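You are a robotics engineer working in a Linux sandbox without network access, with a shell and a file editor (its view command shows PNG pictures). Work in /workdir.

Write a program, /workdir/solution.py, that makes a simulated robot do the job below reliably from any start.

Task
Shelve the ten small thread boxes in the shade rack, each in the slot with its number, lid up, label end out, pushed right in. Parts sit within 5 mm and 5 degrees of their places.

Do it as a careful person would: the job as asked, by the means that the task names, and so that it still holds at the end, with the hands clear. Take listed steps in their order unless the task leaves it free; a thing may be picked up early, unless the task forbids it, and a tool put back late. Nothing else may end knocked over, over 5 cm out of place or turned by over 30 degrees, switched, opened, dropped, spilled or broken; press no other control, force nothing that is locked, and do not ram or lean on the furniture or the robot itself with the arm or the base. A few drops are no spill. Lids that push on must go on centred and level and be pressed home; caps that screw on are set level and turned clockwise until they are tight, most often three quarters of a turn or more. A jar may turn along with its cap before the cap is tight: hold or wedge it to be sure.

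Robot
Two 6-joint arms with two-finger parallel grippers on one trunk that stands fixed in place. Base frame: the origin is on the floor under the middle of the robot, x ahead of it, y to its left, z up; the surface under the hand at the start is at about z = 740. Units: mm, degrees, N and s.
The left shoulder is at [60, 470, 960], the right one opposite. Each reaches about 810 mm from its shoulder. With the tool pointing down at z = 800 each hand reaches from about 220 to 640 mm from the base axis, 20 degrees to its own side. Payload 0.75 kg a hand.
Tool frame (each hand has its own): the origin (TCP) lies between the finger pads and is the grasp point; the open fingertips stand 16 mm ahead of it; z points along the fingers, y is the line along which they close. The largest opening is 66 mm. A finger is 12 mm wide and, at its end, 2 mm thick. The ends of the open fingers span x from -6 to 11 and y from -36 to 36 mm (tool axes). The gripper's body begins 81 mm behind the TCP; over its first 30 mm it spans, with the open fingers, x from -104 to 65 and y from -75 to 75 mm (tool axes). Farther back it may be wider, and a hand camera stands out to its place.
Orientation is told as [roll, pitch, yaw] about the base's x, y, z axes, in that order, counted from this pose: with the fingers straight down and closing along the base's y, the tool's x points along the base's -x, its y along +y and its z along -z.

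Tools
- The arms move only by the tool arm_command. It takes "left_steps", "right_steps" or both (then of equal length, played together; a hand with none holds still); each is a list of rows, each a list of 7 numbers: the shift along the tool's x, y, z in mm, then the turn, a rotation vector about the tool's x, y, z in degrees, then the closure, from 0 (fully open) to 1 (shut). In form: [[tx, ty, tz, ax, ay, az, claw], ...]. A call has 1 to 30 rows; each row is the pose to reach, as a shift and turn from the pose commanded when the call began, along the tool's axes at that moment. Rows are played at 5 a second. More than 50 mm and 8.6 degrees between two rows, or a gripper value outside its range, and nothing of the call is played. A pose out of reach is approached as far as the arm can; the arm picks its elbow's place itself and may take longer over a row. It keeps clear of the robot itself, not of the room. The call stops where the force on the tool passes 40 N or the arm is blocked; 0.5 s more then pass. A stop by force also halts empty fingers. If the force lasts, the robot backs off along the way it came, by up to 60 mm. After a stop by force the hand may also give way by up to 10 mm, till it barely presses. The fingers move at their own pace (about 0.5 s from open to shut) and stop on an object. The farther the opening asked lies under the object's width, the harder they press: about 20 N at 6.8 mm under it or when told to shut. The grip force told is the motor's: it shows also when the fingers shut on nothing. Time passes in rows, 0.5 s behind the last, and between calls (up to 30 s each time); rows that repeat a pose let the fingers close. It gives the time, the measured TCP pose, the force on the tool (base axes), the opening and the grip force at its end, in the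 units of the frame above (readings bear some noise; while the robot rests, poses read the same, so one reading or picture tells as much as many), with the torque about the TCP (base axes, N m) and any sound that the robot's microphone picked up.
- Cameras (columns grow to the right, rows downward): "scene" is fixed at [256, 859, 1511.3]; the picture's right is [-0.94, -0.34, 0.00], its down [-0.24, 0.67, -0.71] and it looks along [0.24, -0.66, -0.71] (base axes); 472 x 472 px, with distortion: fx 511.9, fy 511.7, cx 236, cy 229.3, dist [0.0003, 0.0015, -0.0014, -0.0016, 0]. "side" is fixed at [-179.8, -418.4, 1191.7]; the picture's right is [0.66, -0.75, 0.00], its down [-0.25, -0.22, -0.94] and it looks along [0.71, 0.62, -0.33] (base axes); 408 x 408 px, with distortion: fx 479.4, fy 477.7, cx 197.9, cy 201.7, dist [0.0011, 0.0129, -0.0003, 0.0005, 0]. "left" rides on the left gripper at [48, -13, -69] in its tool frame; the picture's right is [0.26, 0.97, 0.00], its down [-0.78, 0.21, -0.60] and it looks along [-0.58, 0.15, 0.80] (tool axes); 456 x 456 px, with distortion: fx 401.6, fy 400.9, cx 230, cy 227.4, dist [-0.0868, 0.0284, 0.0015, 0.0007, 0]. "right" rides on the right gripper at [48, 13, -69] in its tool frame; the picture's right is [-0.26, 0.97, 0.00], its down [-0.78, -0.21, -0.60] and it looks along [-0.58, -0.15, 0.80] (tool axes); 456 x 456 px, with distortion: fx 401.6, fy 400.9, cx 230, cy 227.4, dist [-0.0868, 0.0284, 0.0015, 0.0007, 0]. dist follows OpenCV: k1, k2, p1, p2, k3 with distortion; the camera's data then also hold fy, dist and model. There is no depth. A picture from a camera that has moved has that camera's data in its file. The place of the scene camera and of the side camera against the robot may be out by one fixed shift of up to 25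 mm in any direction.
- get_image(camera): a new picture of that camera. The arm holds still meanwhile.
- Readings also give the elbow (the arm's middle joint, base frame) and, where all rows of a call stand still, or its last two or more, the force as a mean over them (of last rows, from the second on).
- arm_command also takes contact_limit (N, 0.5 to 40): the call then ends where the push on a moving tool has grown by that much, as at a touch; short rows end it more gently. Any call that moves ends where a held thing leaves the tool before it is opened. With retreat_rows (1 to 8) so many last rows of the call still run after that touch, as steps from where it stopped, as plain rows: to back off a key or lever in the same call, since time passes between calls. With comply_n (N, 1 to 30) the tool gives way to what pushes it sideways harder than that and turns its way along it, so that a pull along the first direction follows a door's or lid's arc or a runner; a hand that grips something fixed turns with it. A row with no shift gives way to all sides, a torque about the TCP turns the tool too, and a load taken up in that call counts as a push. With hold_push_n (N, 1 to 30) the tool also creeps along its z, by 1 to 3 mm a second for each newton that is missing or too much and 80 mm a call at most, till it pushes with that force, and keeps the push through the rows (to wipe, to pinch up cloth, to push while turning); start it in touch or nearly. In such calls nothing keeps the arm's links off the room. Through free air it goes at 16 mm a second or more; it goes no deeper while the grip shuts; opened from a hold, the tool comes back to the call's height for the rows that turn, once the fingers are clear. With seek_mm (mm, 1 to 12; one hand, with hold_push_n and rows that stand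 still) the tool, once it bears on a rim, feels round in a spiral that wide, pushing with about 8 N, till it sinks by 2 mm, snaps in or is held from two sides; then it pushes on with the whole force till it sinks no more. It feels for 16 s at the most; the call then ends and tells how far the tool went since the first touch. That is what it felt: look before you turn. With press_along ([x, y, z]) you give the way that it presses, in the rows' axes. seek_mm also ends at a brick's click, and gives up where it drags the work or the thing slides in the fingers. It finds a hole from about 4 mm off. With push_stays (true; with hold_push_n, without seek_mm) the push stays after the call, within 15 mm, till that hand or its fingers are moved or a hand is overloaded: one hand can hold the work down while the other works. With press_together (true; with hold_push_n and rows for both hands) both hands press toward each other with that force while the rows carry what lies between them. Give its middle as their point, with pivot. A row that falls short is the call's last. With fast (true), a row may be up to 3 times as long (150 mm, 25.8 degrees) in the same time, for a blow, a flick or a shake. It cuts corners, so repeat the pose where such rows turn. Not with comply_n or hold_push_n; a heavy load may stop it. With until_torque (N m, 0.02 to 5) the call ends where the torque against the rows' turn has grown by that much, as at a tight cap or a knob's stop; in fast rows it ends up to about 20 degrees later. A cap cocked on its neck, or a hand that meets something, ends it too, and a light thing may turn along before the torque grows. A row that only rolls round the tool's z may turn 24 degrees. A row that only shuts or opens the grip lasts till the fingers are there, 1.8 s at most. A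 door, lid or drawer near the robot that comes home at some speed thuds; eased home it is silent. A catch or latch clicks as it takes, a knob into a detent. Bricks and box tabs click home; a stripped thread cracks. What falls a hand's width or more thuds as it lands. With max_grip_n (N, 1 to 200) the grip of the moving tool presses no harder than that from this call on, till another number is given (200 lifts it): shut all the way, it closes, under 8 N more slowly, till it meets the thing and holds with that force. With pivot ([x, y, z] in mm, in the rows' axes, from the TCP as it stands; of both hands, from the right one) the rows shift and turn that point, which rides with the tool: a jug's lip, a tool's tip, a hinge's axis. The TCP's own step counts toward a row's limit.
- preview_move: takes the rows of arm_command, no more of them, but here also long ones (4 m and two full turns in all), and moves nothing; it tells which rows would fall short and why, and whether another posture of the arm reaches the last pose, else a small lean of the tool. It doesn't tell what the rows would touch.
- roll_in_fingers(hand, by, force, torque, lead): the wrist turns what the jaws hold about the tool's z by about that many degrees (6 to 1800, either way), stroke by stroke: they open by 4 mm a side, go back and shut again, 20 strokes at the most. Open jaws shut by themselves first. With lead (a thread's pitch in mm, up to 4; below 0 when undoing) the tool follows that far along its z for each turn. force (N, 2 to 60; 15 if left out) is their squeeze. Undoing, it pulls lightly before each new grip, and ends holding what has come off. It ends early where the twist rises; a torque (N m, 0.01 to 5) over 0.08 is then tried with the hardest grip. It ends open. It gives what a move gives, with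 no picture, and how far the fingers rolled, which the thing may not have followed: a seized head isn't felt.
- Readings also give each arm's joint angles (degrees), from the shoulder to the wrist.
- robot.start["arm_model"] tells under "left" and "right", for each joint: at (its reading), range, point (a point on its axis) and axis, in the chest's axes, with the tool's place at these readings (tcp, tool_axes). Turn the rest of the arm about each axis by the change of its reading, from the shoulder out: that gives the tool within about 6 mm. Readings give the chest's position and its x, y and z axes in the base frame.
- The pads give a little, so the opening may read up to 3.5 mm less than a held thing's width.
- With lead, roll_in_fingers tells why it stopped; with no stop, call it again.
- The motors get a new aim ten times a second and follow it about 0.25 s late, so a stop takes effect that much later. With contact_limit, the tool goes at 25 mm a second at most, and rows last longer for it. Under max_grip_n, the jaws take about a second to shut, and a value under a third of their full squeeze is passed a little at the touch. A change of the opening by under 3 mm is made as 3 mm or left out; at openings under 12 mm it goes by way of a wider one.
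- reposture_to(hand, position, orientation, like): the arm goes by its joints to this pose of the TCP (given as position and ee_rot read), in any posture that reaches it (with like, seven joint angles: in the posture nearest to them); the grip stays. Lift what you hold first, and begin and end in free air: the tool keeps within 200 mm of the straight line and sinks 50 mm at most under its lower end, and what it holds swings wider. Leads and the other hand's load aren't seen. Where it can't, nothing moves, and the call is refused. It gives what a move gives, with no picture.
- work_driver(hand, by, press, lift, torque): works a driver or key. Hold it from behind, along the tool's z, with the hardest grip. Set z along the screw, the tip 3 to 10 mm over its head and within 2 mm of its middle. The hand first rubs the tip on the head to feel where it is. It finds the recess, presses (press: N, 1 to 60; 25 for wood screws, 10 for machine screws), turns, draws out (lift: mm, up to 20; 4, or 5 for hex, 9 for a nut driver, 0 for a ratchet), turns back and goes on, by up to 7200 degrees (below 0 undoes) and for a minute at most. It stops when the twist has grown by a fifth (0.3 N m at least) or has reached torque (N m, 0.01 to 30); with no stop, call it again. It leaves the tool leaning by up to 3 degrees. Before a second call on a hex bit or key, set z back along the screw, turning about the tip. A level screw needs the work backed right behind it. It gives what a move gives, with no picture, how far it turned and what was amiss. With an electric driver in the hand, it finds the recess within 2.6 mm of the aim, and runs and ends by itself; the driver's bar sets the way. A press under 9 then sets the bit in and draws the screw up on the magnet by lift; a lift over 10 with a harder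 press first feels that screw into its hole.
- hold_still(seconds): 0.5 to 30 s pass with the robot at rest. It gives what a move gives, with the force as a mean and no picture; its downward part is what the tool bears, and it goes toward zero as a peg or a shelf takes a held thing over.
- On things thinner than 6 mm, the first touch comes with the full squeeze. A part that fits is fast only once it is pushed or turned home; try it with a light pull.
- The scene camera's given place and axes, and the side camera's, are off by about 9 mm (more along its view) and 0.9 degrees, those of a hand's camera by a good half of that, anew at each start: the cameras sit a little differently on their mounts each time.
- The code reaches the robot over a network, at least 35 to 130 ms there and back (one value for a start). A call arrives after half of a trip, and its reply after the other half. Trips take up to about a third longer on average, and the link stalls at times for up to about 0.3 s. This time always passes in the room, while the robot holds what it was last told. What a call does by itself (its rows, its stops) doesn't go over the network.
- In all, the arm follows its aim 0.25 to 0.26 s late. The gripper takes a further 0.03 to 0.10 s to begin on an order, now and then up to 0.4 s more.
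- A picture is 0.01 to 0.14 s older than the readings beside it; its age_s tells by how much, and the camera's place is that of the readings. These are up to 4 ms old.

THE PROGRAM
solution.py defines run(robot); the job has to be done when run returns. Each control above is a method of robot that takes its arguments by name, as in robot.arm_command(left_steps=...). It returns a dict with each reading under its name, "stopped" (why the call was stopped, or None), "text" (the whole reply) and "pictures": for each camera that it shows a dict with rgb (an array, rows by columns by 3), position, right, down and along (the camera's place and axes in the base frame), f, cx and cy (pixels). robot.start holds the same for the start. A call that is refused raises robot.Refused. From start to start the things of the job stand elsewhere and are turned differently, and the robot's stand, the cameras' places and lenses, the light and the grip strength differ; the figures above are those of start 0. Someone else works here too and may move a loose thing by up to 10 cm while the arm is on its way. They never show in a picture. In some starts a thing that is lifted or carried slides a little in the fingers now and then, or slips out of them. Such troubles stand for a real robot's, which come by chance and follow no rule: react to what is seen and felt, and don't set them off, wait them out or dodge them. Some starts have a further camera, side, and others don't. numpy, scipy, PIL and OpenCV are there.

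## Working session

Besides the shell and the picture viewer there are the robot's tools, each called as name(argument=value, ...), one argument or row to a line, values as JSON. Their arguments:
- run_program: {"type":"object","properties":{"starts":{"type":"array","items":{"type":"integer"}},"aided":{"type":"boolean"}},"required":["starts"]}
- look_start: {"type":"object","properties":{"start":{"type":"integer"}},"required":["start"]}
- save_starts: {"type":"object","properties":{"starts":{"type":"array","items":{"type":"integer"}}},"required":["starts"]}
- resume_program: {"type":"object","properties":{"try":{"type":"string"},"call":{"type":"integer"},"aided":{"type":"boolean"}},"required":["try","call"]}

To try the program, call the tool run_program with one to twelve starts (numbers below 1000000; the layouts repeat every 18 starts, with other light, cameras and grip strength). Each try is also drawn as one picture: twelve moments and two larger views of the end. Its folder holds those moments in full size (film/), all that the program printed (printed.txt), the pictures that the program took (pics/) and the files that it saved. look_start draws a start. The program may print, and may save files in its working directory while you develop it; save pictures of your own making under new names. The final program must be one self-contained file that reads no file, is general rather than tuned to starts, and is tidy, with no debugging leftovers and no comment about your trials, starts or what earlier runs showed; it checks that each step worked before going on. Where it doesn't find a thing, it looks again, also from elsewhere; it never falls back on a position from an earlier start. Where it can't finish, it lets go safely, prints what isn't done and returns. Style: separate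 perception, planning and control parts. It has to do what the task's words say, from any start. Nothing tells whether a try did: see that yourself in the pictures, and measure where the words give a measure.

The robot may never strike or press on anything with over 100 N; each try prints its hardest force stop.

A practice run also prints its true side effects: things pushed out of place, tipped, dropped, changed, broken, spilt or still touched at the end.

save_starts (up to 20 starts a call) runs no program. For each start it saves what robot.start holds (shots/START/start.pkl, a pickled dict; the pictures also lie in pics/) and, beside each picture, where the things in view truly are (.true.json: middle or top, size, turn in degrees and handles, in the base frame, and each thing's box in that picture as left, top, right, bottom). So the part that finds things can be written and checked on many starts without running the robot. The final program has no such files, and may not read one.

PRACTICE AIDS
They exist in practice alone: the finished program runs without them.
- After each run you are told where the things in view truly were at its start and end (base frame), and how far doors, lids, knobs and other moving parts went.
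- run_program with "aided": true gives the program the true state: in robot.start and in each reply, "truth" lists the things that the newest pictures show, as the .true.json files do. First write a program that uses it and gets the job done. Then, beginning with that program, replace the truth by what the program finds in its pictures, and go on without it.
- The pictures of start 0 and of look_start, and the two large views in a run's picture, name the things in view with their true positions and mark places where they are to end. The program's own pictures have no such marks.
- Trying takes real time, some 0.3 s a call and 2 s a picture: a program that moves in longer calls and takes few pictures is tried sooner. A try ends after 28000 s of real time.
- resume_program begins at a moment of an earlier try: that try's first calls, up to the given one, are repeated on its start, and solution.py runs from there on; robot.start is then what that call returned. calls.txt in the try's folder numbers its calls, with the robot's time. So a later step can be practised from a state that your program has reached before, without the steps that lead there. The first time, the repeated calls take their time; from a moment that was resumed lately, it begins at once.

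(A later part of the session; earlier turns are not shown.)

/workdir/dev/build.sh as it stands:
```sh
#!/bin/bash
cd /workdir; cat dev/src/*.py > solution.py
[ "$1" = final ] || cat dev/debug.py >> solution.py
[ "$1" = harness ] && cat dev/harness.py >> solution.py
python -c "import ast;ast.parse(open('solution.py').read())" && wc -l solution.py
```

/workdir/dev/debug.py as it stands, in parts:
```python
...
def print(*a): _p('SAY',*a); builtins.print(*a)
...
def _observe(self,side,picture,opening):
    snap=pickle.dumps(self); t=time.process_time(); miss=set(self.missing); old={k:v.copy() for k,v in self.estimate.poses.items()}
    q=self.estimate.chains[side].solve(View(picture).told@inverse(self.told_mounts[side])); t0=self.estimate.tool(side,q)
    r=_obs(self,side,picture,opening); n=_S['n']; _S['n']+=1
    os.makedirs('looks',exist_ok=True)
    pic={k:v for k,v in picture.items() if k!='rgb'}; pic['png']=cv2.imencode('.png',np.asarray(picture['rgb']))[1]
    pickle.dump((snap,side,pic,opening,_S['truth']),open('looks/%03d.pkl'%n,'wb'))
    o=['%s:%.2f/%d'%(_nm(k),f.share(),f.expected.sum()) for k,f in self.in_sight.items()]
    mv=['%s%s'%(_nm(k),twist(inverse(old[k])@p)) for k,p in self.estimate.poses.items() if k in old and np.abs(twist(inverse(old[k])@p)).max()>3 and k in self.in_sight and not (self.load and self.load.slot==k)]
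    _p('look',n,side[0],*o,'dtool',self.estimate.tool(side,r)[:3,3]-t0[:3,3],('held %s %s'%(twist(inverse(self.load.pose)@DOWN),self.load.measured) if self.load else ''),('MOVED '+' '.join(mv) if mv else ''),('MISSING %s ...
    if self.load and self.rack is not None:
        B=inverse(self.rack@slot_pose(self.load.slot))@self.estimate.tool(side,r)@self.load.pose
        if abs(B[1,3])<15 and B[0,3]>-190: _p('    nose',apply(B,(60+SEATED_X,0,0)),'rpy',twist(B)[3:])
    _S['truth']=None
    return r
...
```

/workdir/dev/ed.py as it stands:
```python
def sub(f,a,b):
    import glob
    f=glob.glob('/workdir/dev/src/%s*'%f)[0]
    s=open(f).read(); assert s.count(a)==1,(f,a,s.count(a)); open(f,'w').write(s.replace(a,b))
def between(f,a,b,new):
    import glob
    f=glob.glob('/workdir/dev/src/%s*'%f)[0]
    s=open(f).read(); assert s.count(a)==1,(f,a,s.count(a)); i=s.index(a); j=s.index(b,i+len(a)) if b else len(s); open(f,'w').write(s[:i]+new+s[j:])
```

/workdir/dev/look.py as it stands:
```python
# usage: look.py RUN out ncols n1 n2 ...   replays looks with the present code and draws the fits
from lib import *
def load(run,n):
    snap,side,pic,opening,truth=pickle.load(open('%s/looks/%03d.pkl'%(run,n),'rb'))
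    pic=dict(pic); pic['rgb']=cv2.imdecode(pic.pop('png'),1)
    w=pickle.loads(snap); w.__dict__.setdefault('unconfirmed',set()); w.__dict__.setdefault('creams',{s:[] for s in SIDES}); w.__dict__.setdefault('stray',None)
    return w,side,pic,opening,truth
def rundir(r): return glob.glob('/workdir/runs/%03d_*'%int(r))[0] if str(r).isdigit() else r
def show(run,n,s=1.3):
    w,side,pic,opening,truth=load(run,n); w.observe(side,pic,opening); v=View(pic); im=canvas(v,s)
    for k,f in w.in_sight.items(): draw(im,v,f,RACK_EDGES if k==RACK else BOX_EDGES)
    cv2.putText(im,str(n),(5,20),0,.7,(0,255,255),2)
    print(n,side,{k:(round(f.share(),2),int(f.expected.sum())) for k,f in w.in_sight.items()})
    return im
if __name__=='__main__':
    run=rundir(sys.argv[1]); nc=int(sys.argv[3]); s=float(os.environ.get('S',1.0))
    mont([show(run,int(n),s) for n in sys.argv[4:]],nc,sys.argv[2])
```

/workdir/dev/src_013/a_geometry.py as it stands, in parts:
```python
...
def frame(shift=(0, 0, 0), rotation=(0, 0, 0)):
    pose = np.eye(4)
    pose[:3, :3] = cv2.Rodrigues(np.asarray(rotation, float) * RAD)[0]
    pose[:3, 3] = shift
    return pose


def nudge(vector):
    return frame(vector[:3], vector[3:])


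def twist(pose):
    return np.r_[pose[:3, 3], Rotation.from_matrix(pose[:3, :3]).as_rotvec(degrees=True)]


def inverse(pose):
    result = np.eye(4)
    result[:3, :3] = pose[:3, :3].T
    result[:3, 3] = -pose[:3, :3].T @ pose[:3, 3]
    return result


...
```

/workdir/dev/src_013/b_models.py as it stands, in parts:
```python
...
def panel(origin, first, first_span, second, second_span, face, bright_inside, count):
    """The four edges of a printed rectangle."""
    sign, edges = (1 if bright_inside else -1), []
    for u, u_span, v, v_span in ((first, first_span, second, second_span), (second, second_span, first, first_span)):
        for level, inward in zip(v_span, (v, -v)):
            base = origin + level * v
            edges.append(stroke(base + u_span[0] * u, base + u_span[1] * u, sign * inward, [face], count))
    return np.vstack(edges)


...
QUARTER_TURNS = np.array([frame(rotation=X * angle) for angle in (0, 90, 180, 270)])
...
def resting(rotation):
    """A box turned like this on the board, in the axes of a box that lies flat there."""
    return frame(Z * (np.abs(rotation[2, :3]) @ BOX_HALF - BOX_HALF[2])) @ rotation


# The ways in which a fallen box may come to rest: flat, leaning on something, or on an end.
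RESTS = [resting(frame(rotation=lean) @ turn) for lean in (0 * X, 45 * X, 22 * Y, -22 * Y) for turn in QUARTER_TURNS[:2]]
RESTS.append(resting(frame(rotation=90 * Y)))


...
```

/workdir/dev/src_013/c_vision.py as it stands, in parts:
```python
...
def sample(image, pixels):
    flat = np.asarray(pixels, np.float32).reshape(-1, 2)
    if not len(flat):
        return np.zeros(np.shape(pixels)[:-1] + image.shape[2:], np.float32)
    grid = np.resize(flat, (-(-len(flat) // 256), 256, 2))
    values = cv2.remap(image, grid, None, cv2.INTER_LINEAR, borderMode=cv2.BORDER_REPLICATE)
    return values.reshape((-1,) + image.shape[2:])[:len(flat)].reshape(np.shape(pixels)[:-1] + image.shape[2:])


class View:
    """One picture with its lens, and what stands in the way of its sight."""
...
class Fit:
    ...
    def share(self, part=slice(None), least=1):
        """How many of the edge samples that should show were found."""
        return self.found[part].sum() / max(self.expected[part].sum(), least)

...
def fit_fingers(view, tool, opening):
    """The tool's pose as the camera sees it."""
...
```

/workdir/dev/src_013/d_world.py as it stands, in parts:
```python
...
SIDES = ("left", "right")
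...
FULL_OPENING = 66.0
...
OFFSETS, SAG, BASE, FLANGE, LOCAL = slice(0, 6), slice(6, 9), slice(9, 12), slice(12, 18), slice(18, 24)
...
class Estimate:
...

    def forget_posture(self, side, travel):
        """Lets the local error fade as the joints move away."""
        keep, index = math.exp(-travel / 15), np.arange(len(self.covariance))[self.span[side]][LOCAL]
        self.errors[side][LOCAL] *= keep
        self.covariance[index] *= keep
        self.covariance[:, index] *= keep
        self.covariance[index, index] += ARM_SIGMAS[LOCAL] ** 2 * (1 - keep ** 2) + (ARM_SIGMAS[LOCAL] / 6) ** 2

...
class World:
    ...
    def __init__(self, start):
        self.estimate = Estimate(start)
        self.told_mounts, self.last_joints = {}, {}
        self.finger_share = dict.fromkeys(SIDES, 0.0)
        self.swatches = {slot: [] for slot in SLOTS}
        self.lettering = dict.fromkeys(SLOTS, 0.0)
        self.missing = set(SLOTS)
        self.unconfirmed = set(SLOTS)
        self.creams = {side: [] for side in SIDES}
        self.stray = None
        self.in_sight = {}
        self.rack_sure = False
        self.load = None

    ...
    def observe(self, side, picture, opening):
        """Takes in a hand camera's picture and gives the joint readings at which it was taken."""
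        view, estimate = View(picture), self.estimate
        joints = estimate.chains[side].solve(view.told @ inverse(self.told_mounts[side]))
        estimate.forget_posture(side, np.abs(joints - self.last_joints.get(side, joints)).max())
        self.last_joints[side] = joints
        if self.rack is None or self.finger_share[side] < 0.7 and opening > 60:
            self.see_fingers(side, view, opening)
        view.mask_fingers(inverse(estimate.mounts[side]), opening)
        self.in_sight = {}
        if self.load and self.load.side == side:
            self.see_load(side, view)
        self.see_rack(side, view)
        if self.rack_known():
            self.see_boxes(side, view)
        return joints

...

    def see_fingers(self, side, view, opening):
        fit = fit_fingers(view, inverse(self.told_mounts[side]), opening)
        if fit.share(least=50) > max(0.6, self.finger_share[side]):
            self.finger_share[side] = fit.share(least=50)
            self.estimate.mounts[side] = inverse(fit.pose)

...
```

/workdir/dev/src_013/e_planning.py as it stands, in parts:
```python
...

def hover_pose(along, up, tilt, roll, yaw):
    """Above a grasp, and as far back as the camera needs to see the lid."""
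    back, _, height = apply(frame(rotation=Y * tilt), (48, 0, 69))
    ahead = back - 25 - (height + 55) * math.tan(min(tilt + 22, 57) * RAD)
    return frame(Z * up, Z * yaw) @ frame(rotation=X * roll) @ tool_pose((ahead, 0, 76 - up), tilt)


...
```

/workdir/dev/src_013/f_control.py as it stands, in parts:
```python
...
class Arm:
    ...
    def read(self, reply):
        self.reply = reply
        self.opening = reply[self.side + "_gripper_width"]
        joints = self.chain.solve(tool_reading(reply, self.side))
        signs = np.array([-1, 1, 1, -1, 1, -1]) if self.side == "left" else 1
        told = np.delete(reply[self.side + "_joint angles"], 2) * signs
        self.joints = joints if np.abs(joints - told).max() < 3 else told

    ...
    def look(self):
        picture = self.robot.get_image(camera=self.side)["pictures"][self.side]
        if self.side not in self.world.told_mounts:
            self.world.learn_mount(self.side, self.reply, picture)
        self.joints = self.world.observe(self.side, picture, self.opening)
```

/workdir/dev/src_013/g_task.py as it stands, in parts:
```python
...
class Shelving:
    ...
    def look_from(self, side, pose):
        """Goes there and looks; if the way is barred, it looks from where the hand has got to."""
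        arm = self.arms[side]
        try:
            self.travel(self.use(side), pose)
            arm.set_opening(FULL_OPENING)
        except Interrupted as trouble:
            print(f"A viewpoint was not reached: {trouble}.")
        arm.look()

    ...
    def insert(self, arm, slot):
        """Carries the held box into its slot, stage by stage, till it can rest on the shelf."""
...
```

View /workdir/v/ff.png

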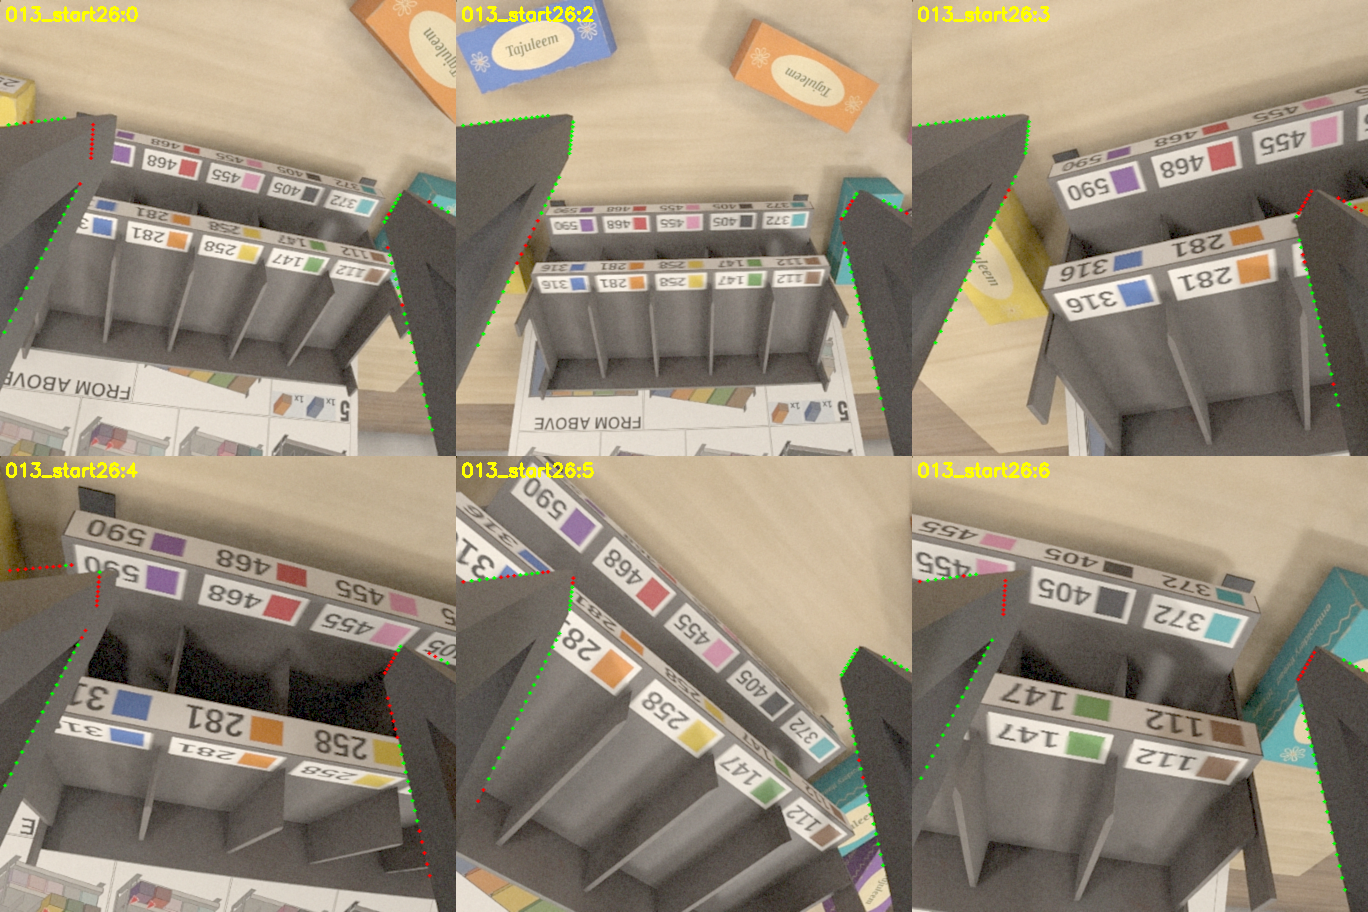

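```bash
cd /workdir/dev; export OMP_NUM_THREADS=1 OPENBLAS_NUM_THREADS=1; cat > ff2.py <<'EOF'
from look import *
import time
for run in sorted(sum([glob.glob('/workdir/runs/%s*'%a) for a in sys.argv[1:]],[])):
    N=len(glob.glob(run+'/looks/*.pkl')); P={s:[] for s in SIDES}
    for n in range(min(N,14)):
        w,side,pic,opening,truth=load(run,n)
        if opening>65: P[side].append(pic)
    wl=load(run,N-1)[0]
    for side in SIDES:
        tool=inverse(wl.told_mounts[side]); used=inverse(wl.estimate.mounts[side]); o=[]
        for k in (2,4,9):
            if k>len(P[side]) and k>4: continue
            f=fit_fingers(View({**P[side][0],'rgb':np.mean([p['rgb'] for p in P[side][:k]],0)}),tool,65.9)
            o.append('%.2f %s'%(f.share(least=50),np.round(twist(inverse(used)@f.pose)[:3],1)))
        print(run[-11:],side[0],len(P[side]),'%.2f'%wl.finger_share[side],'|',' | '.join(o),flush=True)
EOF
(time python ff2.py 013) > /tmp/a.txt 2>&1 & python ff2.py 010 > /tmp/b.txt; wait; cat /tmp/a.txt /tmp/b.txt
```

```text
013_start24 l 11 0.90 | 1.00 [-0. -0.  0.] | 1.00 [ 0.  0. -0.] | 1.00 [0. 0. 0.]
013_start24 r 3 0.95 | 0.97 [-0. -0.  0.] | 0.97 [-0.  0.  0.]
013_start25 l 11 0.87 | 0.94 [ 0.1  0.  -0.1] | 0.97 [ 0.1  0.  -0.1] | 1.00 [ 0.1  0.  -0.1]
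013_start25 r 3 0.99 | 0.99 [ 0.1  0.  -0.1] | 1.00 [ 0.1  0.  -0.1]
013_start26 l 11 0.77 | 0.92 [-1.7  3.3  5.6] | 0.96 [-1.7  3.3  5.6] | 1.00 [-1.7  3.3  5.6]
013_start26 r 3 0.99 | 1.00 [ 0. -0.  0.] | 1.00 [ 0. -0. -0.]
013_start27 l 12 0.93 | 0.98 [ 0.1 -0.  -0.2] | 1.00 [ 0.1 -0.  -0.2] | 1.00 [ 0.1 -0.  -0.2]
013_start27 r 2 1.00 | 1.00 [ 0.1  0.  -0.1] | 1.00 [ 0.1  0.  -0.1]
013_start28 l 11 0.90 | 1.00 [ 0.1 -0.1 -0.4] | 1.00 [ 0.1 -0.1 -0.3] | 1.00 [ 0.1 -0.  -0.3]
013_start28 r 3 0.90 | 0.97 [ 0.1  0.  -0.2] | 0.96 [ 0.1  0.  -0.2]
013_start29 l 11 0.93 | 1.00 [ 0.1 -0.  -0.1] | 1.00 [ 0.1 -0.  -0.1] | 1.00 [ 0.1 -0.  -0.1]
013_start29 r 3 0.94 | 1.00 [ 0.1  0.  -0.2] | 1.00 [ 0.1  0.  -0.2]
013_start30 l 11 0.84 | 0.94 [ 0.1 -0.  -0.3] | 0.99 [ 0.1 -0.  -0.3] | 1.00 [ 0.1 -0.  -0.2]
013_start30 r 3 0.99 | 1.00 [ 0.1  0.  -0.2] | 1.00 [ 0.1  0.  -0.2]
013_start31 l 11 0.99 | 0.97 [ 0.1 -0.  -0.3] | 0.96 [ 0.1 -0.1 -0.3] | 1.00 [ 0.1 -0.  -0.3]
013_start31 r 3 0.91 | 0.96 [ 0.1  0.1 -0.3] | 0.96 [ 0.1  0.  -0.3]
013_start32 l 11 0.89 | 0.99 [ 0.1 -0.  -0.1] | 1.00 [ 0.1 -0.  -0.1] | 1.00 [ 0.   0.  -0.1]
013_start32 r 3 0.97 | 1.00 [ 0.1  0.  -0.1] | 1.00 [ 0.1  0.  -0.2]
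013_start33 l 12 0.76 | 0.93 [ 0.1 -0.  -0.2] | 0.99 [ 0.1 -0.  -0.2] | 1.00 [ 0.1 -0.  -0.2]
013_start33 r 2 0.91 | 1.00 [ 0.1  0.  -0.2] | 1.00 [ 0.1  0.  -0.2]
013_start34 l 11 0.93 | 0.95 [ 0.1 -0.  -0.2] | 0.99 [ 0.1 -0.  -0.2] | 1.00 [ 0.1 -0.  -0.1]
013_start34 r 3 0.95 | 1.00 [ 0.1  0.  -0.2] | 1.00 [ 0.1  0.  -0.2]
013_start35 l 11 0.88 | 0.96 [ 0.1  0.  -0.1] | 1.00 [ 0.1 -0.  -0.1] | 1.00 [ 0.1  0.  -0.1]
013_start35 r 3 0.95 | 1.00 [ 0.   0.  -0.1] | 0.98 [ 0.   0.  -0.2]

real	0m16.076s
user	0m15.485s
sys	0m0.319s
010_start12 l 11 0.97 | 0.99 [ 0.  -0.  -0.1] | 1.00 [ 0.  -0.  -0.1] | 1.00 [ 0.1 -0.  -0.1]
010_start12 r 3 0.87 | 0.95 [ 0.1  0.  -0.1] | 0.94 [ 0.1  0.  -0.1]
010_start13 l 11 0.93 | 0.97 [ 0.1 -0.  -0.1] | 1.00 [ 0.1 -0.  -0.1] | 1.00 [ 0.1 -0.  -0.1]
010_start13 r 3 0.94 | 0.98 [ 0.1  0.  -0.1] | 0.96 [ 0.   0.  -0.1]
010_start14 l 11 0.77 | 0.97 [ 0. -0. -0.] | 1.00 [ 0.  -0.  -0.1] | 1.00 [ 0. -0. -0.]
010_start14 r 3 0.86 | 0.93 [-0. -0.  0.] | 0.88 [-0. -0.  0.]
010_start15 l 11 0.73 | 0.89 [ 0.1 -0.  -0.2] | 0.92 [ 0.1 -0.  -0.2] | 1.00 [ 0.1 -0.  -0.2]
010_start15 r 3 0.96 | 1.00 [ 0.1  0.  -0.1] | 1.00 [ 0.1  0.  -0.1]
010_start16 l 11 0.90 | 0.94 [ 0. -0.  0.] | 0.97 [ 0. -0. -0.] | 1.00 [-0.  0.  0.]
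010_start16 r 3 0.99 | 0.96 [-0.  0.  0.] | 0.95 [-0.  0.  0.]
010_start17 l 11 0.88 | 1.00 [-0.  -0.   0.1] | 1.00 [-0.  -0.1  0.1] | 1.00 [-0.  -0.1  0.1]
010_start17 r 3 0.96 | 0.97 [-0.  0.  0.] | 0.99 [-0. -0.  0.]
010_start18 l 11 0.94 | 0.97 [ 0.2 -0.  -0.3] | 0.99 [ 0.2 -0.  -0.3] | 1.00 [ 0.1 -0.  -0.3]
010_start18 r 3 0.96 | 1.00 [ 0.1  0.  -0.3] | 1.00 [ 0.1  0.  -0.3]
010_start19 l 12 0.86 | 0.94 [-0. -0. -0.] | 0.99 [-0. -0. -0.] | 1.00 [0. 0. 0.]
010_start19 r 2 1.00 | 1.00 [-0.  0.  0.] | 1.00 [-0.  0.  0.]
010_start20 l 11 0.86 | 0.97 [ 0.  0. -0.] | 1.00 [ 0.  0. -0.] | 1.00 [-0.  0.  0.]
010_start20 r 3 0.98 | 1.00 [ 0.  0. -0.] | 1.00 [ 0.  0. -0.]
010_start21 l 11 0.84 | 0.96 [ 0.1 -0.1 -0.2] | 0.99 [ 0.2 -0.1 -0.3] | 1.00 [ 0.2 -0.  -0.2]
010_start21 r 3 0.96 | 1.00 [ 0.1  0.  -0.3] | 1.00 [ 0.1  0.  -0.3]
010_start22 l 12 0.97 | 1.00 [ 0.  -0.  -0.1] | 1.00 [ 0.1 -0.  -0.1] | 1.00 [ 0.1 -0.  -0.1]
010_start22 r 2 0.97 | 1.00 [ 0.1  0.  -0.1] | 1.00 [ 0.1  0.  -0.1]
010_start23 l 11 0.79 | 0.94 [ 0.1 -0.  -0.2] | 1.00 [ 0.1  0.  -0.2] | 1.00 [ 0.1  0.  -0.1]
010_start23 r 3 0.94 | 1.00 [ 0.1  0.  -0.1] | 1.00 [ 0.1  0.  -0.1]
```

```bash
cd /workdir/dev; export OMP_NUM_THREADS=1 OPENBLAS_NUM_THREADS=1; cat > /tmp/e.py <<'EOF'
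import sys; sys.path.insert(0,'/workdir/dev')
from ed import *
sub('b','''RESTS = [resting(frame(rotation=lean) @ turn) for lean in (0 * X, 45 * X, 22 * Y, -22 * Y) for turn in QUARTER_TURNS[:2]]
''','''RESTS = [resting(frame(rotation=lean) @ turn)
         for lean in (0 * X, 45 * X, 22 * Y, -22 * Y) for turn in QUARTER_TURNS[:2]]
''')
sub('b','''        for level, inward in zip(v_span, (v, -v)):
            base = origin + level * v''','''        for offset, inward in zip(v_span, (v, -v)):
            base = origin + offset * v''')
sub('c','''    grid = np.resize(flat, (-(-len(flat) // 256), 256, 2))
    values = cv2.remap(image, grid, None,''','''    places = np.resize(flat, (-(-len(flat) // 256), 256, 2))
    values = cv2.remap(image, places, None,''')
sub('e','def hover_pose(along, up,','def hover_pose(_along, up,')
sub('d','''    def forget_posture(self''','''    def remount(self, side, mount):
        """Takes a better place for the camera on the hand. A camera that sightings have placed stays where it is."""
        errors = self.errors[side]
        if errors.any():
            errors[FLANGE] = twist(nudge(errors[FLANGE]) @ self.mounts[side] @ inverse(mount))
        self.mounts[side] = mount

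    def forget_posture(self''')
sub('d','''        self.finger_share = dict.fromkeys(SIDES, 0.0)
''','''        self.finger_pictures = {side: [] for side in SIDES}
        self.finger_share = dict.fromkeys(SIDES, 0.0)
''')
sub('d','''        if self.rack is None or self.finger_share[side] < 0.7 and opening > 60:
            self.see_fingers(side, view, opening)''','''        if opening > FULL_OPENING - 1 and self.finger_share[side] < 0.97 and len(self.finger_pictures[side]) < 16:
            self.see_fingers(side, picture, opening)''')
sub('d','''    def see_fingers(self, side, view, opening):
        fit = fit_fingers(view, inverse(self.told_mounts[side]), opening)
        if fit.share(least=50) > max(0.6, self.finger_share[side]):
            self.finger_share[side] = fit.share(least=50)
            self.estimate.mounts[side] = inverse(fit.pose)''','''    def see_fingers(self, side, picture, opening):
        """Fits the open fingers to the mean of the pictures so far, in which their edges alone stay sharp."""
        self.finger_pictures[side].append(picture["rgb"])
        view = View({**picture, "rgb": np.mean(self.finger_pictures[side], axis=0)})
        fit = fit_fingers(view, inverse(self.told_mounts[side]), opening)
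        if fit.share(least=50) > max(0.6, self.finger_share[side]):
            self.finger_share[side] = fit.share(least=50)
            self.estimate.remount(side, inverse(fit.pose))''')
sub('g','''            except Interrupted as trouble:
                print(f"Trying again: {trouble}.")''','''            except (Interrupted, np.linalg.LinAlgError) as trouble:
                print(f"Trying again: {trouble}.")''')
s=open('/workdir/dev/debug.py').read()
s=s.replace("snap=pickle.dumps(self); t=","fp=self.finger_pictures; self.finger_pictures={k:[] for k in fp}; snap=pickle.dumps(self); self.finger_pictures=fp; t=")
open('/workdir/dev/debug.py','w').write(s)
s=open('/workdir/dev/look.py').read()
s=s.replace("w.__dict__.setdefault('stray',None)","w.__dict__.setdefault('stray',None); w.__dict__.setdefault('finger_pictures',{s:[0]*16 for s in SIDES})")
open('/workdir/dev/look.py','w').write(s)
EOF
python /tmp/e.py; python unused.py; awk 'length>120{print FILENAME": "FNR}' src/*.py; ./build.sh; df -h /workdir | tail -1
```

```text
unused top run
unused local hover_pose {'_along'}
2097 solution.py
/dev/vda        252G  5.9G   76G   8% /
```

run_program(
  starts=[36,37,38,39,40,41,42,43,44,45,46,47],
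)

```text
start 36: the program ran to its end; ended at 725 s after 395 calls; force stops 0; side effects: none; picture: runs/014_start36/film.png
truly, at the start (base frame, mm): small thread box middle [346.0, -81.0, 767.0], turned -97.0 degrees; small thread box middle [395.0, 539.0, 767.0], turned -89.0 degrees; small thread box middle [550.0, -15.0, 767.0], turned -91.0 degrees; small thread box middle [371.0, 300.0, 767.0], turned -155.0 degrees; small thread box middle [370.0, 69.0, 767.0], turned 14.0 degrees; small thread box middle [550.0, 395.0, 767.0], turned 89.0 degrees; small thread box middle [569.0, -120.0, 767.0], turned -131.0 degrees; small thread box middle [390.0, 457.0, 767.0], turned -90.0 degrees; small thread box middle [395.0, -159.0, 767.0], turned 91.0 degrees; small thread box middle [519.0, 514.0, 767.0], turned -160.0 degrees; new drive wheel middle [535.0, -430.0, 768.0], turned 0.0 degrees; peg block middle [535.0, -430.0, 753.0], turned -90.0 degrees; shade rack middle [584.0, 190.0, 821.0], turned -90.0 degrees; knurled nut middle [555.0, -550.0, 825.0], turned -90.0 degrees
truly, at the end (base frame, mm): small thread box middle [595.0, 302.0, 867.0], turned -90.0 degrees; small thread box middle [595.0, 246.0, 867.0], turned -90.0 degrees; small thread box middle [595.0, 190.0, 867.0], turned -90.0 degrees; small thread box middle [595.0, 133.0, 867.0], turned -90.0 degrees; small thread box middle [595.0, 78.0, 867.0], turned -90.0 degrees; small thread box middle [595.0, 301.0, 801.0], turned -90.0 degrees; small thread box middle [595.0, 246.0, 801.0], turned -90.0 degrees; small thread box middle [595.0, 190.0, 801.0], turned -90.0 degrees; small thread box middle [595.0, 133.0, 801.0], turned -90.0 degrees; small thread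 box middle [595.0, 79.0, 801.0], turned -90.0 degrees; orange banded cone middle [365.0, 627.0, 787.0], turned 70.0 degrees; purple banded cone middle [443.0, 627.0, 787.0], turned -150.0 degrees; knurled nut middle [555.0, -550.0, 825.0], turned -90.0 degrees; cracked drive wheel middle [555.0, -550.0, 809.0], turned 0.0 degrees; new drive wheel middle [535.0, -430.0, 768.0], turned 0.0 degrees; teal banded cone middle [443.0, 705.0, 787.0], turned 140.0 degrees
Trying again: the box slipped out.
Trying again: the hand is held up.

start 37: the program ran to its end; ended at 624 s after 338 calls; force stops 0; side effects: none; picture: runs/014_start37/film.png
truly, at the start (base frame, mm): small thread box middle [390.0, 23.0, 767.0], turned -90.0 degrees; small thread box middle [454.0, 629.0, 767.0], turned -97.0 degrees; small thread box middle [550.0, 85.0, 767.0], turned -91.0 degrees; small thread box middle [338.0, 426.0, 767.0], turned 26.0 degrees; small thread box middle [332.0, 161.0, 767.0], turned -37.0 degrees; small thread box middle [565.0, 505.0, 767.0], turned -93.0 degrees; small thread box middle [550.0, 0.0, 767.0], turned -89.0 degrees; small thread box middle [390.0, 557.0, 767.0], turned -90.0 degrees; small thread box middle [395.0, -59.0, 767.0], turned 91.0 degrees; small thread box middle [561.0, 613.0, 767.0], turned -6.0 degrees; shade rack middle [584.0, 290.0, 821.0], turned -90.0 degrees; shade rack board middle [585.0, 290.0, 743.0], turned -90.0 degrees; new drive wheel middle [535.0, -330.0, 768.0], turned 0.0 degrees; peg block middle [535.0, -330.0, 753.0], turned -90.0 degrees
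truly, at the end (base frame, mm): small thread box middle [595.0, 401.0, 867.0], turned -90.0 degrees; small thread box middle [595.0, 345.0, 867.0], turned -90.0 degrees; small thread box middle [595.0, 290.0, 867.0], turned -90.0 degrees; small thread box middle [595.0, 234.0, 867.0], turned -90.0 degrees; small thread box middle [595.0, 179.0, 867.0], turned -90.0 degrees; small thread box middle [595.0, 403.0, 801.0], turned -90.0 degrees; small thread box middle [595.0, 345.0, 801.0], turned -90.0 degrees; small thread box middle [595.0, 290.0, 801.0], turned -90.0 degrees; small thread box middle [595.0, 233.0, 801.0], turned -90.0 degrees; small thread box middle [595.0, 177.0, 801.0], turned -90.0 degrees; knurled nut middle [555.0, -450.0, 825.0], turned -90.0 degrees; cracked drive wheel middle [555.0, -450.0, 809.0], turned 0.0 degrees; orange banded cone middle [365.0, 727.0, 787.0], turned 70.0 degrees; bobbin winder middle [555.0, -500.0, 790.0], turned -90.0 degrees; purple banded cone middle [443.0, 727.0, 787.0], turned -150.0 degrees; new drive wheel middle [535.0, -330.0, 768.0], turned 0.0 degrees
Trying again: things are not where they were.

start 38: the program ran to its end; ended at 720 s after 385 calls; force stops 0; side effects: none; picture: runs/014_start38/film.png
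truly, at the start (base frame, mm): small thread box middle [390.0, -77.0, 767.0], turned -90.0 degrees; small thread box middle [343.0, 539.0, 767.0], turned -98.0 degrees; small thread box middle [550.0, -15.0, 767.0], turned -91.0 degrees; small thread box middle [340.0, 322.0, 767.0], turned -83.0 degrees; small thread box middle [341.0, 54.0, 767.0], turned -83.0 degrees; small thread box middle [550.0, 395.0, 767.0], turned 89.0 degrees; small thread box middle [529.0, -121.0, 767.0], turned -43.0 degrees; small thread box middle [359.0, 450.0, 767.0], turned 101.0 degrees; small thread box middle [413.0, -180.0, 767.0], turned -16.0 degrees; small thread box middle [550.0, 480.0, 767.0], turned -89.0 degrees; shade rack middle [584.0, 190.0, 821.0], turned -90.0 degrees
truly, at the end (base frame, mm): small thread box middle [595.0, 303.0, 867.0], turned -90.0 degrees; small thread box middle [595.0, 246.0, 867.0], turned -90.0 degrees; small thread box middle [595.0, 191.0, 867.0], turned -90.0 degrees; small thread box middle [595.0, 134.0, 867.0], turned -90.0 degrees; small thread box middle [594.0, 79.0, 867.0], turned -90.0 degrees; small thread box middle [595.0, 302.0, 801.0], turned -90.0 degrees; small thread box middle [595.0, 245.0, 801.0], turned -90.0 degrees; small thread box middle [595.0, 191.0, 801.0], turned -90.0 degrees; small thread box middle [595.0, 134.0, 801.0], turned -90.0 degrees; small thread box middle [595.0, 78.0, 801.0], turned -90.0 degrees; orange banded cone middle [365.0, 627.0, 787.0], turned 70.0 degrees; purple banded cone middle [443.0, 627.0, 787.0], turned -150.0 degrees; knurled nut middle [555.0, -550.0, 825.0], turned -90.0 degrees; pink banded cone middle [365.0, 705.0, 787.0], turned 0.0 degrees; cracked drive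 wheel middle [555.0, -550.0, 809.0], turned 0.0 degrees; new drive wheel middle [535.0, -430.0, 768.0], turned 0.0 degrees
Trying again: the box slipped out.

start 39: the program ran to its end; ended at 772 s after 394 calls; force stops 0; side effects: none; picture: runs/014_start39/film.png
truly, at the start (base frame, mm): small thread box middle [440.0, -27.0, 767.0], turned -90.0 degrees; small thread box middle [445.0, 589.0, 767.0], turned -89.0 degrees; small thread box middle [600.0, 35.0, 767.0], turned -91.0 degrees; small thread box middle [402.0, 350.0, 767.0], turned 175.0 degrees; small thread box middle [402.0, 110.0, 767.0], turned -65.0 degrees; small thread box middle [600.0, 445.0, 767.0], turned 89.0 degrees; small thread box middle [566.0, -71.0, 767.0], turned -159.0 degrees; small thread box middle [392.0, 485.0, 767.0], turned -115.0 degrees; small thread box middle [394.0, -120.0, 767.0], turned 78.0 degrees; small thread box middle [615.0, 533.0, 767.0], turned 84.0 degrees; new drive wheel middle [585.0, -380.0, 768.0], turned 0.0 degrees; peg block middle [585.0, -380.0, 753.0], turned -90.0 degrees
truly, at the end (base frame, mm): small thread box middle [645.0, 351.0, 867.0], turned -90.0 degrees; small thread box middle [645.0, 296.0, 867.0], turned -90.0 degrees; small thread box middle [645.0, 241.0, 867.0], turned -90.0 degrees; small thread box middle [645.0, 185.0, 867.0], turned -90.0 degrees; small thread box middle [645.0, 129.0, 867.0], turned -90.0 degrees; small thread box middle [645.0, 352.0, 801.0], turned -90.0 degrees; small thread box middle [645.0, 294.0, 801.0], turned -90.0 degrees; small thread box middle [645.0, 239.0, 801.0], turned -90.0 degrees; small thread box middle [645.0, 182.0, 801.0], turned -90.0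 degrees; small thread box middle [645.0, 127.0, 801.0], turned -90.0 degrees; orange banded cone middle [415.0, 677.0, 787.0], turned 70.0 degrees; knurled nut middle [605.0, -500.0, 825.0], turned -90.0 degrees; purple banded cone middle [493.0, 677.0, 787.0], turned -150.0 degrees; cracked drive wheel middle [605.0, -500.0, 809.0], turned 0.0 degrees; pink banded cone middle [415.0, 755.0, 787.0], turned 0.0 degrees; new drive wheel middle [585.0, -380.0, 768.0], turned 0.0 degrees

start 40: the program ran to its end; ended at 814 s after 424 calls; force stops 0; side effects: none; picture: runs/014_start40/film.png
truly, at the start (base frame, mm): small thread box middle [390.0, 23.0, 767.0], turned -90.0 degrees; small thread box middle [398.0, 652.0, 767.0], turned -88.0 degrees; small thread box middle [529.0, 69.0, 767.0], turned 177.0 degrees; small thread box middle [420.0, 392.0, 767.0], turned 37.0 degrees; small thread box middle [446.0, 197.0, 767.0], turned -14.0 degrees; small thread box middle [550.0, 495.0, 767.0], turned 89.0 degrees; small thread box middle [582.0, -40.0, 767.0], turned -98.0 degrees; small thread box middle [390.0, 557.0, 767.0], turned -90.0 degrees; small thread box middle [395.0, -59.0, 767.0], turned 91.0 degrees; small thread box middle [561.0, 633.0, 767.0], turned 122.0 degrees; shade rack middle [584.0, 290.0, 821.0], turned -90.0 degrees; new drive wheel middle [535.0, -330.0, 768.0], turned 0.0 degrees; peg block middle [535.0, -330.0, 753.0], turned -90.0 degrees; shade rack board middle [585.0, 290.0, 743.0], turned -90.0 degrees
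truly, at the end (base frame, mm): small thread box middle [595.0, 403.0, 867.0], turned -90.0 degrees; small thread box middle [595.0, 347.0, 867.0], turned -90.0 degrees; small thread box middle [595.0, 291.0, 867.0], turned -90.0 degrees; small thread box middle [595.0, 235.0, 867.0], turned -90.0 degrees; small thread box middle [595.0, 178.0, 867.0], turned -90.0 degrees; small thread box middle [595.0, 403.0, 801.0], turned -90.0 degrees; small thread box middle [595.0, 347.0, 801.0], turned -90.0 degrees; small thread box middle [595.0, 290.0, 801.0], turned -90.0 degrees; small thread box middle [595.0, 235.0, 801.0], turned -90.0 degrees; small thread box middle [595.0, 179.0, 801.0], turned -90.0 degrees; knurled nut middle [555.0, -450.0, 825.0], turned -90.0 degrees; cracked drive wheel middle [555.0, -450.0, 809.0], turned 0.0 degrees; orange banded cone middle [365.0, 727.0, 787.0], turned 70.0 degrees; bobbin winder middle [555.0, -500.0, 790.0], turned -90.0 degrees; new drive wheel middle [535.0, -330.0, 768.0], turned 0.0 degrees; purple banded cone middle [443.0, 727.0, 787.0], turned -150.0 degrees
Trying again: things are not where they were.
Trying again: the box slipped out.

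start 41: the program ran to its end; ended at 755 s after 396 calls; force stops 0; side effects: none; picture: runs/014_start41/film.png
truly, at the start (base frame, mm): small thread box middle [340.0, -27.0, 767.0], turned -90.0 degrees; small thread box middle [345.0, 589.0, 767.0], turned -89.0 degrees; small thread box middle [500.0, 35.0, 767.0], turned -91.0 degrees; small thread box middle [337.0, 388.0, 767.0], turned -100.0 degrees; small thread box middle [352.0, 97.0, 767.0], turned 32.0 degrees; small thread box middle [500.0, 445.0, 767.0], turned 89.0 degrees; small thread box middle [504.0, -93.0, 767.0], turned -35.0 degrees; small thread box middle [366.0, 506.0, 767.0], turned -86.0 degrees; small thread box middle [341.0, -122.0, 767.0], turned 58.0 degrees; small thread box middle [500.0, 530.0, 767.0], turned -89.0 degrees; shade rack middle [534.0, 240.0, 821.0], turned -90.0 degrees; shade rack board middle [535.0, 240.0, 743.0], turned -90.0 degrees; new drive wheel middle [485.0, -380.0, 768.0], turned 0.0 degrees; leaflet middle [734.0, 240.0, 879.0], turned -90.0 degrees; peg block middle [485.0, -380.0, 753.0], turned -90.0 degrees
truly, at the end (base frame, mm): small thread box middle [545.0, 352.0, 867.0], turned -90.0 degrees; small thread box middle [545.0, 297.0, 867.0], turned -90.0 degrees; small thread box middle [545.0, 241.0, 867.0], turned -90.0 degrees; small thread box middle [545.0, 183.0, 867.0], turned -90.0 degrees; small thread box middle [545.0, 129.0, 867.0], turned -90.0 degrees; small thread box middle [545.0, 353.0, 801.0], turned -90.0 degrees; small thread box middle [545.0, 296.0, 801.0], turned -90.0 degrees; small thread box middle [545.0, 240.0, 801.0], turned -90.0 degrees; small thread box middle [545.0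, 184.0, 801.0], turned -90.0 degrees; small thread box middle [545.0, 127.0, 801.0], turned -90.0 degrees; knurled nut middle [505.0, -500.0, 825.0], turned -90.0 degrees; cracked drive wheel middle [505.0, -500.0, 809.0], turned 0.0 degrees; orange banded cone middle [315.0, 677.0, 787.0], turned 70.0 degrees; purple banded cone middle [393.0, 677.0, 787.0], turned -150.0 degrees; new drive wheel middle [485.0, -380.0, 768.0], turned 0.0 degrees; bobbin winder middle [505.0, -550.0, 790.0], turned -90.0 degrees
Trying again: things are not where they were.

start 42: the program ran to its end; ended at 717 s after 380 calls; force stops 0; side effects: none; picture: runs/014_start42/film.png
truly, at the start (base frame, mm): small thread box middle [357.0, 5.0, 767.0], turned -68.0 degrees; small thread box middle [395.0, 589.0, 767.0], turned -89.0 degrees; small thread box middle [550.0, 35.0, 767.0], turned -91.0 degrees; small thread box middle [382.0, 391.0, 767.0], turned 36.0 degrees; small thread box middle [414.0, 127.0, 767.0], turned 134.0 degrees; small thread box middle [550.0, 445.0, 767.0], turned 89.0 degrees; small thread box middle [550.0, -50.0, 767.0], turned -89.0 degrees; small thread box middle [390.0, 507.0, 767.0], turned -90.0 degrees; small thread box middle [395.0, -109.0, 767.0], turned 91.0 degrees; small thread box middle [562.0, 560.0, 767.0], turned -74.0 degrees; shade rack middle [584.0, 240.0, 821.0], turned -90.0 degrees; shade rack board middle [585.0, 240.0, 743.0], turned -90.0 degrees; new drive wheel middle [535.0, -380.0, 768.0], turned 0.0 degrees; peg block middle [535.0, -380.0, 753.0], turned -90.0 degrees
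truly, at the end (base frame, mm): small thread box middle [595.0, 352.0, 867.0], turned -90.0 degrees; small thread box middle [595.0, 296.0, 867.0], turned -90.0 degrees; small thread box middle [595.0, 239.0, 867.0], turned -90.0 degrees; small thread box middle [594.0, 185.0, 867.0], turned -89.0 degrees; small thread box middle [595.0, 127.0, 867.0], turned -90.0 degrees; small thread box middle [595.0, 352.0, 801.0], turned -90.0 degrees; small thread box middle [595.0, 297.0, 801.0], turned -90.0 degrees; small thread box middle [595.0, 240.0, 801.0], turned -90.0 degrees; small thread box middle [595.0, 185.0, 801.0], turned -90.0 degrees; small thread box middle [595.0, 126.0, 801.0], turned -90.0 degrees; knurled nut middle [555.0, -500.0, 825.0], turned -90.0 degrees; orange banded cone middle [365.0, 677.0, 787.0], turned 70.0 degrees; cracked drive wheel middle [555.0, -500.0, 809.0], turned 0.0 degrees; purple banded cone middle [443.0, 677.0, 787.0], turned -150.0 degrees; new drive wheel middle [535.0, -380.0, 768.0], turned 0.0 degrees; bobbin winder middle [555.0, -550.0, 790.0], turned -90.0 degrees
Trying again: things are not where they were.

start 43: the program ran to its end; ended at 829 s after 426 calls; force stops 0; side effects: none; picture: runs/014_start43/film.png
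truly, at the start (base frame, mm): small thread box middle [390.0, -77.0, 767.0], turned -90.0 degrees; small thread box middle [395.0, 539.0, 767.0], turned -89.0 degrees; small thread box middle [550.0, -15.0, 767.0], turned -91.0 degrees; small thread box middle [355.0, 339.0, 767.0], turned 87.0 degrees; small thread box middle [454.0, 92.0, 767.0], turned -174.0 degrees; small thread box middle [550.0, 395.0, 767.0], turned 89.0 degrees; small thread box middle [550.0, -100.0, 767.0], turned -89.0 degrees; small thread box middle [390.0, 457.0, 767.0], turned -90.0 degrees; small thread box middle [395.0, -159.0, 767.0], turned 91.0 degrees; small thread box middle [566.0, 505.0, 767.0], turned 36.0 degrees; shade rack middle [584.0, 190.0, 821.0], turned -90.0 degrees; shade rack board middle [585.0, 190.0, 743.0], turned -90.0 degrees
truly, at the end (base frame, mm): small thread box middle [595.0, 302.0, 867.0], turned -90.0 degrees; small thread box middle [595.0, 246.0, 867.0], turned -90.0 degrees; small thread box middle [595.0, 190.0, 867.0], turned -90.0 degrees; small thread box middle [595.0, 135.0, 867.0], turned -90.0 degrees; small thread box middle [595.0, 79.0, 867.0], turned -90.0 degrees; small thread box middle [595.0, 302.0, 801.0], turned -90.0 degrees; small thread box middle [595.0, 246.0, 801.0], turned -90.0 degrees; small thread box middle [595.0, 190.0, 801.0], turned -90.0 degrees; small thread box middle [595.0, 134.0, 801.0], turned -90.0 degrees; small thread box middle [595.0, 79.0, 801.0], turned -90.0 degrees; orange banded cone middle [365.0, 627.0, 787.0], turned 70.0 degrees; purple banded cone middle [443.0, 627.0, 787.0], turned -150.0 degrees; knurled nut middle [555.0, -550.0, 825.0], turned -90.0 degrees; pink banded cone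 middle [365.0, 705.0, 787.0], turned 0.0 degrees; cracked drive wheel middle [555.0, -550.0, 809.0], turned 0.0 degrees; new drive wheel middle [535.0, -430.0, 768.0], turned 0.0 degrees
Trying again: the box slipped out.
Trying again: the held box or the rack is not where it was.
Trying again: things are not where they were.

start 44: the program ran to its end; ended at 761 s after 390 calls; force stops 0; side effects: none; picture: runs/014_start44/film.png
truly, at the start (base frame, mm): small thread box middle [340.0, -127.0, 767.0], turned -90.0 degrees; small thread box middle [345.0, 489.0, 767.0], turned -89.0 degrees; small thread box middle [500.0, -65.0, 767.0], turned -91.0 degrees; small thread box middle [328.0, 254.0, 767.0], turned 155.0 degrees; small thread box middle [294.0, 23.0, 767.0], turned 13.0 degrees; small thread box middle [500.0, 345.0, 767.0], turned 89.0 degrees; small thread box middle [493.0, -185.0, 767.0], turned 31.0 degrees; small thread box middle [340.0, 407.0, 767.0], turned -90.0 degrees; small thread box middle [345.0, -209.0, 767.0], turned 91.0 degrees; small thread box middle [535.0, 436.0, 767.0], turned -59.0 degrees; shade rack middle [534.0, 140.0, 821.0], turned -90.0 degrees; shade rack board middle [535.0, 140.0, 743.0], turned -90.0 degrees; new drive wheel middle [485.0, -480.0, 768.0], turned 0.0 degrees; peg block middle [485.0, -480.0, 753.0], turned -90.0 degrees; leaflet middle [734.0, 140.0, 879.0], turned -90.0 degrees
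truly, at the end (base frame, mm): small thread box middle [545.0, 253.0, 867.0], turned -90.0 degrees; small thread box middle [545.0, 195.0, 867.0], turned -90.0 degrees; small thread box middle [545.0, 140.0, 867.0], turned -90.0 degrees; small thread box middle [545.0, 84.0, 867.0], turned -90.0 degrees; small thread box middle [545.0, 29.0, 867.0], turned -90.0 degrees; small thread box middle [550.0, 320.0, 767.0], turned 89.0 degrees; small thread box middle [545.0, 197.0, 801.0], turned -90.0 degrees; small thread box middle [545.0, 139.0, 801.0], turned -90.0 degrees; small thread box middle [545.0, 84.0, 801.0], turned -90.0 degrees; small thread box middle [545.0, 27.0, 801.0], turned -90.0 degrees; orange banded cone middle [315.0, 577.0, 787.0], turned 70.0 degrees; purple banded cone middle [393.0, 577.0, 787.0], turned -150.0 degrees; pink banded cone middle [315.0, 655.0, 787.0], turned 0.0 degrees; knurled nut middle [505.0, -600.0, 825.0], turned -90.0 degrees; new drive wheel middle [485.0, -480.0, 768.0], turned 0.0 degrees; teal banded cone middle [393.0, 655.0, 787.0], turned 140.0 degrees
Not done: lower shelf, slot 1 from the left.

start 45: the program ran to its end; ended at 633 s after 340 calls; force stops 0; side effects: none; picture: runs/014_start45/film.png
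truly, at the start (base frame, mm): small thread box middle [390.0, 23.0, 767.0], turned -90.0 degrees; small thread box middle [395.0, 639.0, 767.0], turned -89.0 degrees; small thread box middle [550.0, 85.0, 767.0], turned -91.0 degrees; small thread box middle [344.0, 489.0, 767.0], turned 95.0 degrees; small thread box middle [368.0, 148.0, 767.0], turned -27.0 degrees; small thread box middle [577.0, 495.0, 767.0], turned -112.0 degrees; small thread box middle [539.0, -48.0, 767.0], turned -130.0 degrees; small thread box middle [390.0, 557.0, 767.0], turned -90.0 degrees; small thread box middle [355.0, -78.0, 767.0], turned 148.0 degrees; small thread box middle [550.0, 580.0, 767.0], turned -89.0 degrees; shade rack middle [584.0, 290.0, 821.0], turned -90.0 degrees
truly, at the end (base frame, mm): small thread box middle [595.0, 402.0, 867.0], turned -90.0 degrees; small thread box middle [595.0, 347.0, 867.0], turned -90.0 degrees; small thread box middle [595.0, 291.0, 867.0], turned -90.0 degrees; small thread box middle [595.0, 233.0, 867.0], turned -90.0 degrees; small thread box middle [595.0, 177.0, 867.0], turned -90.0 degrees; small thread box middle [595.0, 403.0, 801.0], turned -90.0 degrees; small thread box middle [595.0, 347.0, 801.0], turned -90.0 degrees; small thread box middle [595.0, 290.0, 801.0], turned -90.0 degrees; small thread box middle [595.0, 235.0, 801.0], turned -90.0 degrees; small thread box middle [595.0, 178.0, 801.0], turned -90.0 degrees; knurled nut middle [555.0, -450.0, 825.0], turned -90.0 degrees; cracked drive wheel middle [555.0, -450.0, 809.0], turned 0.0 degrees; orange banded cone middle [365.0, 727.0, 787.0], turned 70.0 degrees; bobbin winder middle [555.0, -500.0, 790.0], turned -90.0 degrees; purple banded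 cone middle [443.0, 727.0, 787.0], turned -150.0 degrees; new drive wheel middle [535.0, -330.0, 768.0], turned 0.0 degrees

start 46: the program ran to its end; ended at 644 s after 347 calls; force stops 0; side effects: none; picture: runs/014_start46/film.png
truly, at the start (base frame, mm): small thread box middle [390.0, -27.0, 767.0], turned -90.0 degrees; small thread box middle [395.0, 589.0, 767.0], turned -89.0 degrees; small thread box middle [550.0, 35.0, 767.0], turned -91.0 degrees; small thread box middle [393.0, 334.0, 767.0], turned 65.0 degrees; small thread box middle [402.0, 117.0, 767.0], turned -139.0 degrees; small thread box middle [580.0, 463.0, 767.0], turned -96.0 degrees; small thread box middle [535.0, -67.0, 767.0], turned -127.0 degrees; small thread box middle [390.0, 507.0, 767.0], turned -90.0 degrees; small thread box middle [395.0, -109.0, 767.0], turned 91.0 degrees; small thread box middle [541.0, 569.0, 767.0], turned 47.0 degrees; shade rack middle [584.0, 240.0, 821.0], turned -90.0 degrees; shade rack board middle [585.0, 240.0, 743.0], turned -90.0 degrees
truly, at the end (base frame, mm): small thread box middle [595.0, 352.0, 867.0], turned -90.0 degrees; small thread box middle [595.0, 295.0, 867.0], turned -90.0 degrees; small thread box middle [595.0, 239.0, 867.0], turned -90.0 degrees; small thread box middle [595.0, 184.0, 867.0], turned -90.0 degrees; small thread box middle [595.0, 128.0, 867.0], turned -90.0 degrees; small thread box middle [595.0, 353.0, 801.0], turned -90.0 degrees; small thread box middle [595.0, 296.0, 801.0], turned -90.0 degrees; small thread box middle [595.0, 239.0, 801.0], turned -90.0 degrees; small thread box middle [595.0, 184.0, 801.0], turned -90.0 degrees; small thread box middle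 [595.0, 127.0, 801.0], turned -90.0 degrees; knurled nut middle [555.0, -500.0, 825.0], turned -90.0 degrees; orange banded cone middle [365.0, 677.0, 787.0], turned 70.0 degrees; cracked drive wheel middle [555.0, -500.0, 809.0], turned 0.0 degrees; purple banded cone middle [443.0, 677.0, 787.0], turned -150.0 degrees; new drive wheel middle [535.0, -380.0, 768.0], turned 0.0 degrees; bobbin winder middle [555.0, -550.0, 790.0], turned -90.0 degrees

start 47: the program ran to its end; ended at 776 s after 396 calls; force stops 0; side effects: none; picture: runs/014_start47/film.png
truly, at the start (base frame, mm): small thread box middle [390.0, -77.0, 767.0], turned -90.0 degrees; small thread box middle [395.0, 539.0, 767.0], turned -89.0 degrees; small thread box middle [550.0, -15.0, 767.0], turned -91.0 degrees; small thread box middle [412.0, 371.0, 767.0], turned 76.0 degrees; small thread box middle [357.0, 61.0, 767.0], turned -80.0 degrees; small thread box middle [550.0, 395.0, 767.0], turned 89.0 degrees; small thread box middle [509.0, -135.0, 767.0], turned 15.0 degrees; small thread box middle [390.0, 457.0, 767.0], turned -90.0 degrees; small thread box middle [395.0, -159.0, 767.0], turned 91.0 degrees; small thread box middle [541.0, 520.0, 767.0], turned 160.0 degrees; shade rack middle [584.0, 190.0, 821.0], turned -90.0 degrees; shade rack board middle [585.0, 190.0, 743.0], turned -90.0 degrees
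truly, at the end (base frame, mm): small thread box middle [595.0, 302.0, 867.0], turned -90.0 degrees; small thread box middle [595.0, 247.0, 867.0], turned -90.0 degrees; small thread box middle [595.0, 190.0, 867.0], turned -90.0 degrees; small thread box middle [595.0, 134.0, 867.0], turned -90.0 degrees; small thread box middle [595.0, 79.0, 867.0], turned -90.0 degrees; small thread box middle [595.0, 303.0, 801.0], turned -90.0 degrees; small thread box middle [595.0, 246.0, 801.0], turned -90.0 degrees; small thread box middle [595.0, 189.0, 801.0], turned -90.0 degrees; small thread box middle [595.0, 134.0, 801.0], turned -90.0 degrees; small thread box middle [595.0, 79.0, 801.0], turned -90.0 degrees; orange banded cone middle [365.0, 627.0, 787.0], turned 70.0 degrees; purple banded cone middle [443.0, 627.0, 787.0], turned -150.0 degrees; knurled nut middle [555.0, -550.0, 825.0], turned -90.0 degrees; pink banded cone middle [365.0, 705.0, 787.0], turned 0.0 degrees; cracked drive wheel middle [555.0, -550.0, 809.0], turned 0.0 degrees; new drive wheel middle [535.0, -430.0, 768.0], turned 0.0 degrees
Trying again: no room for the fingers.
Trying again: no room for the fingers.
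```

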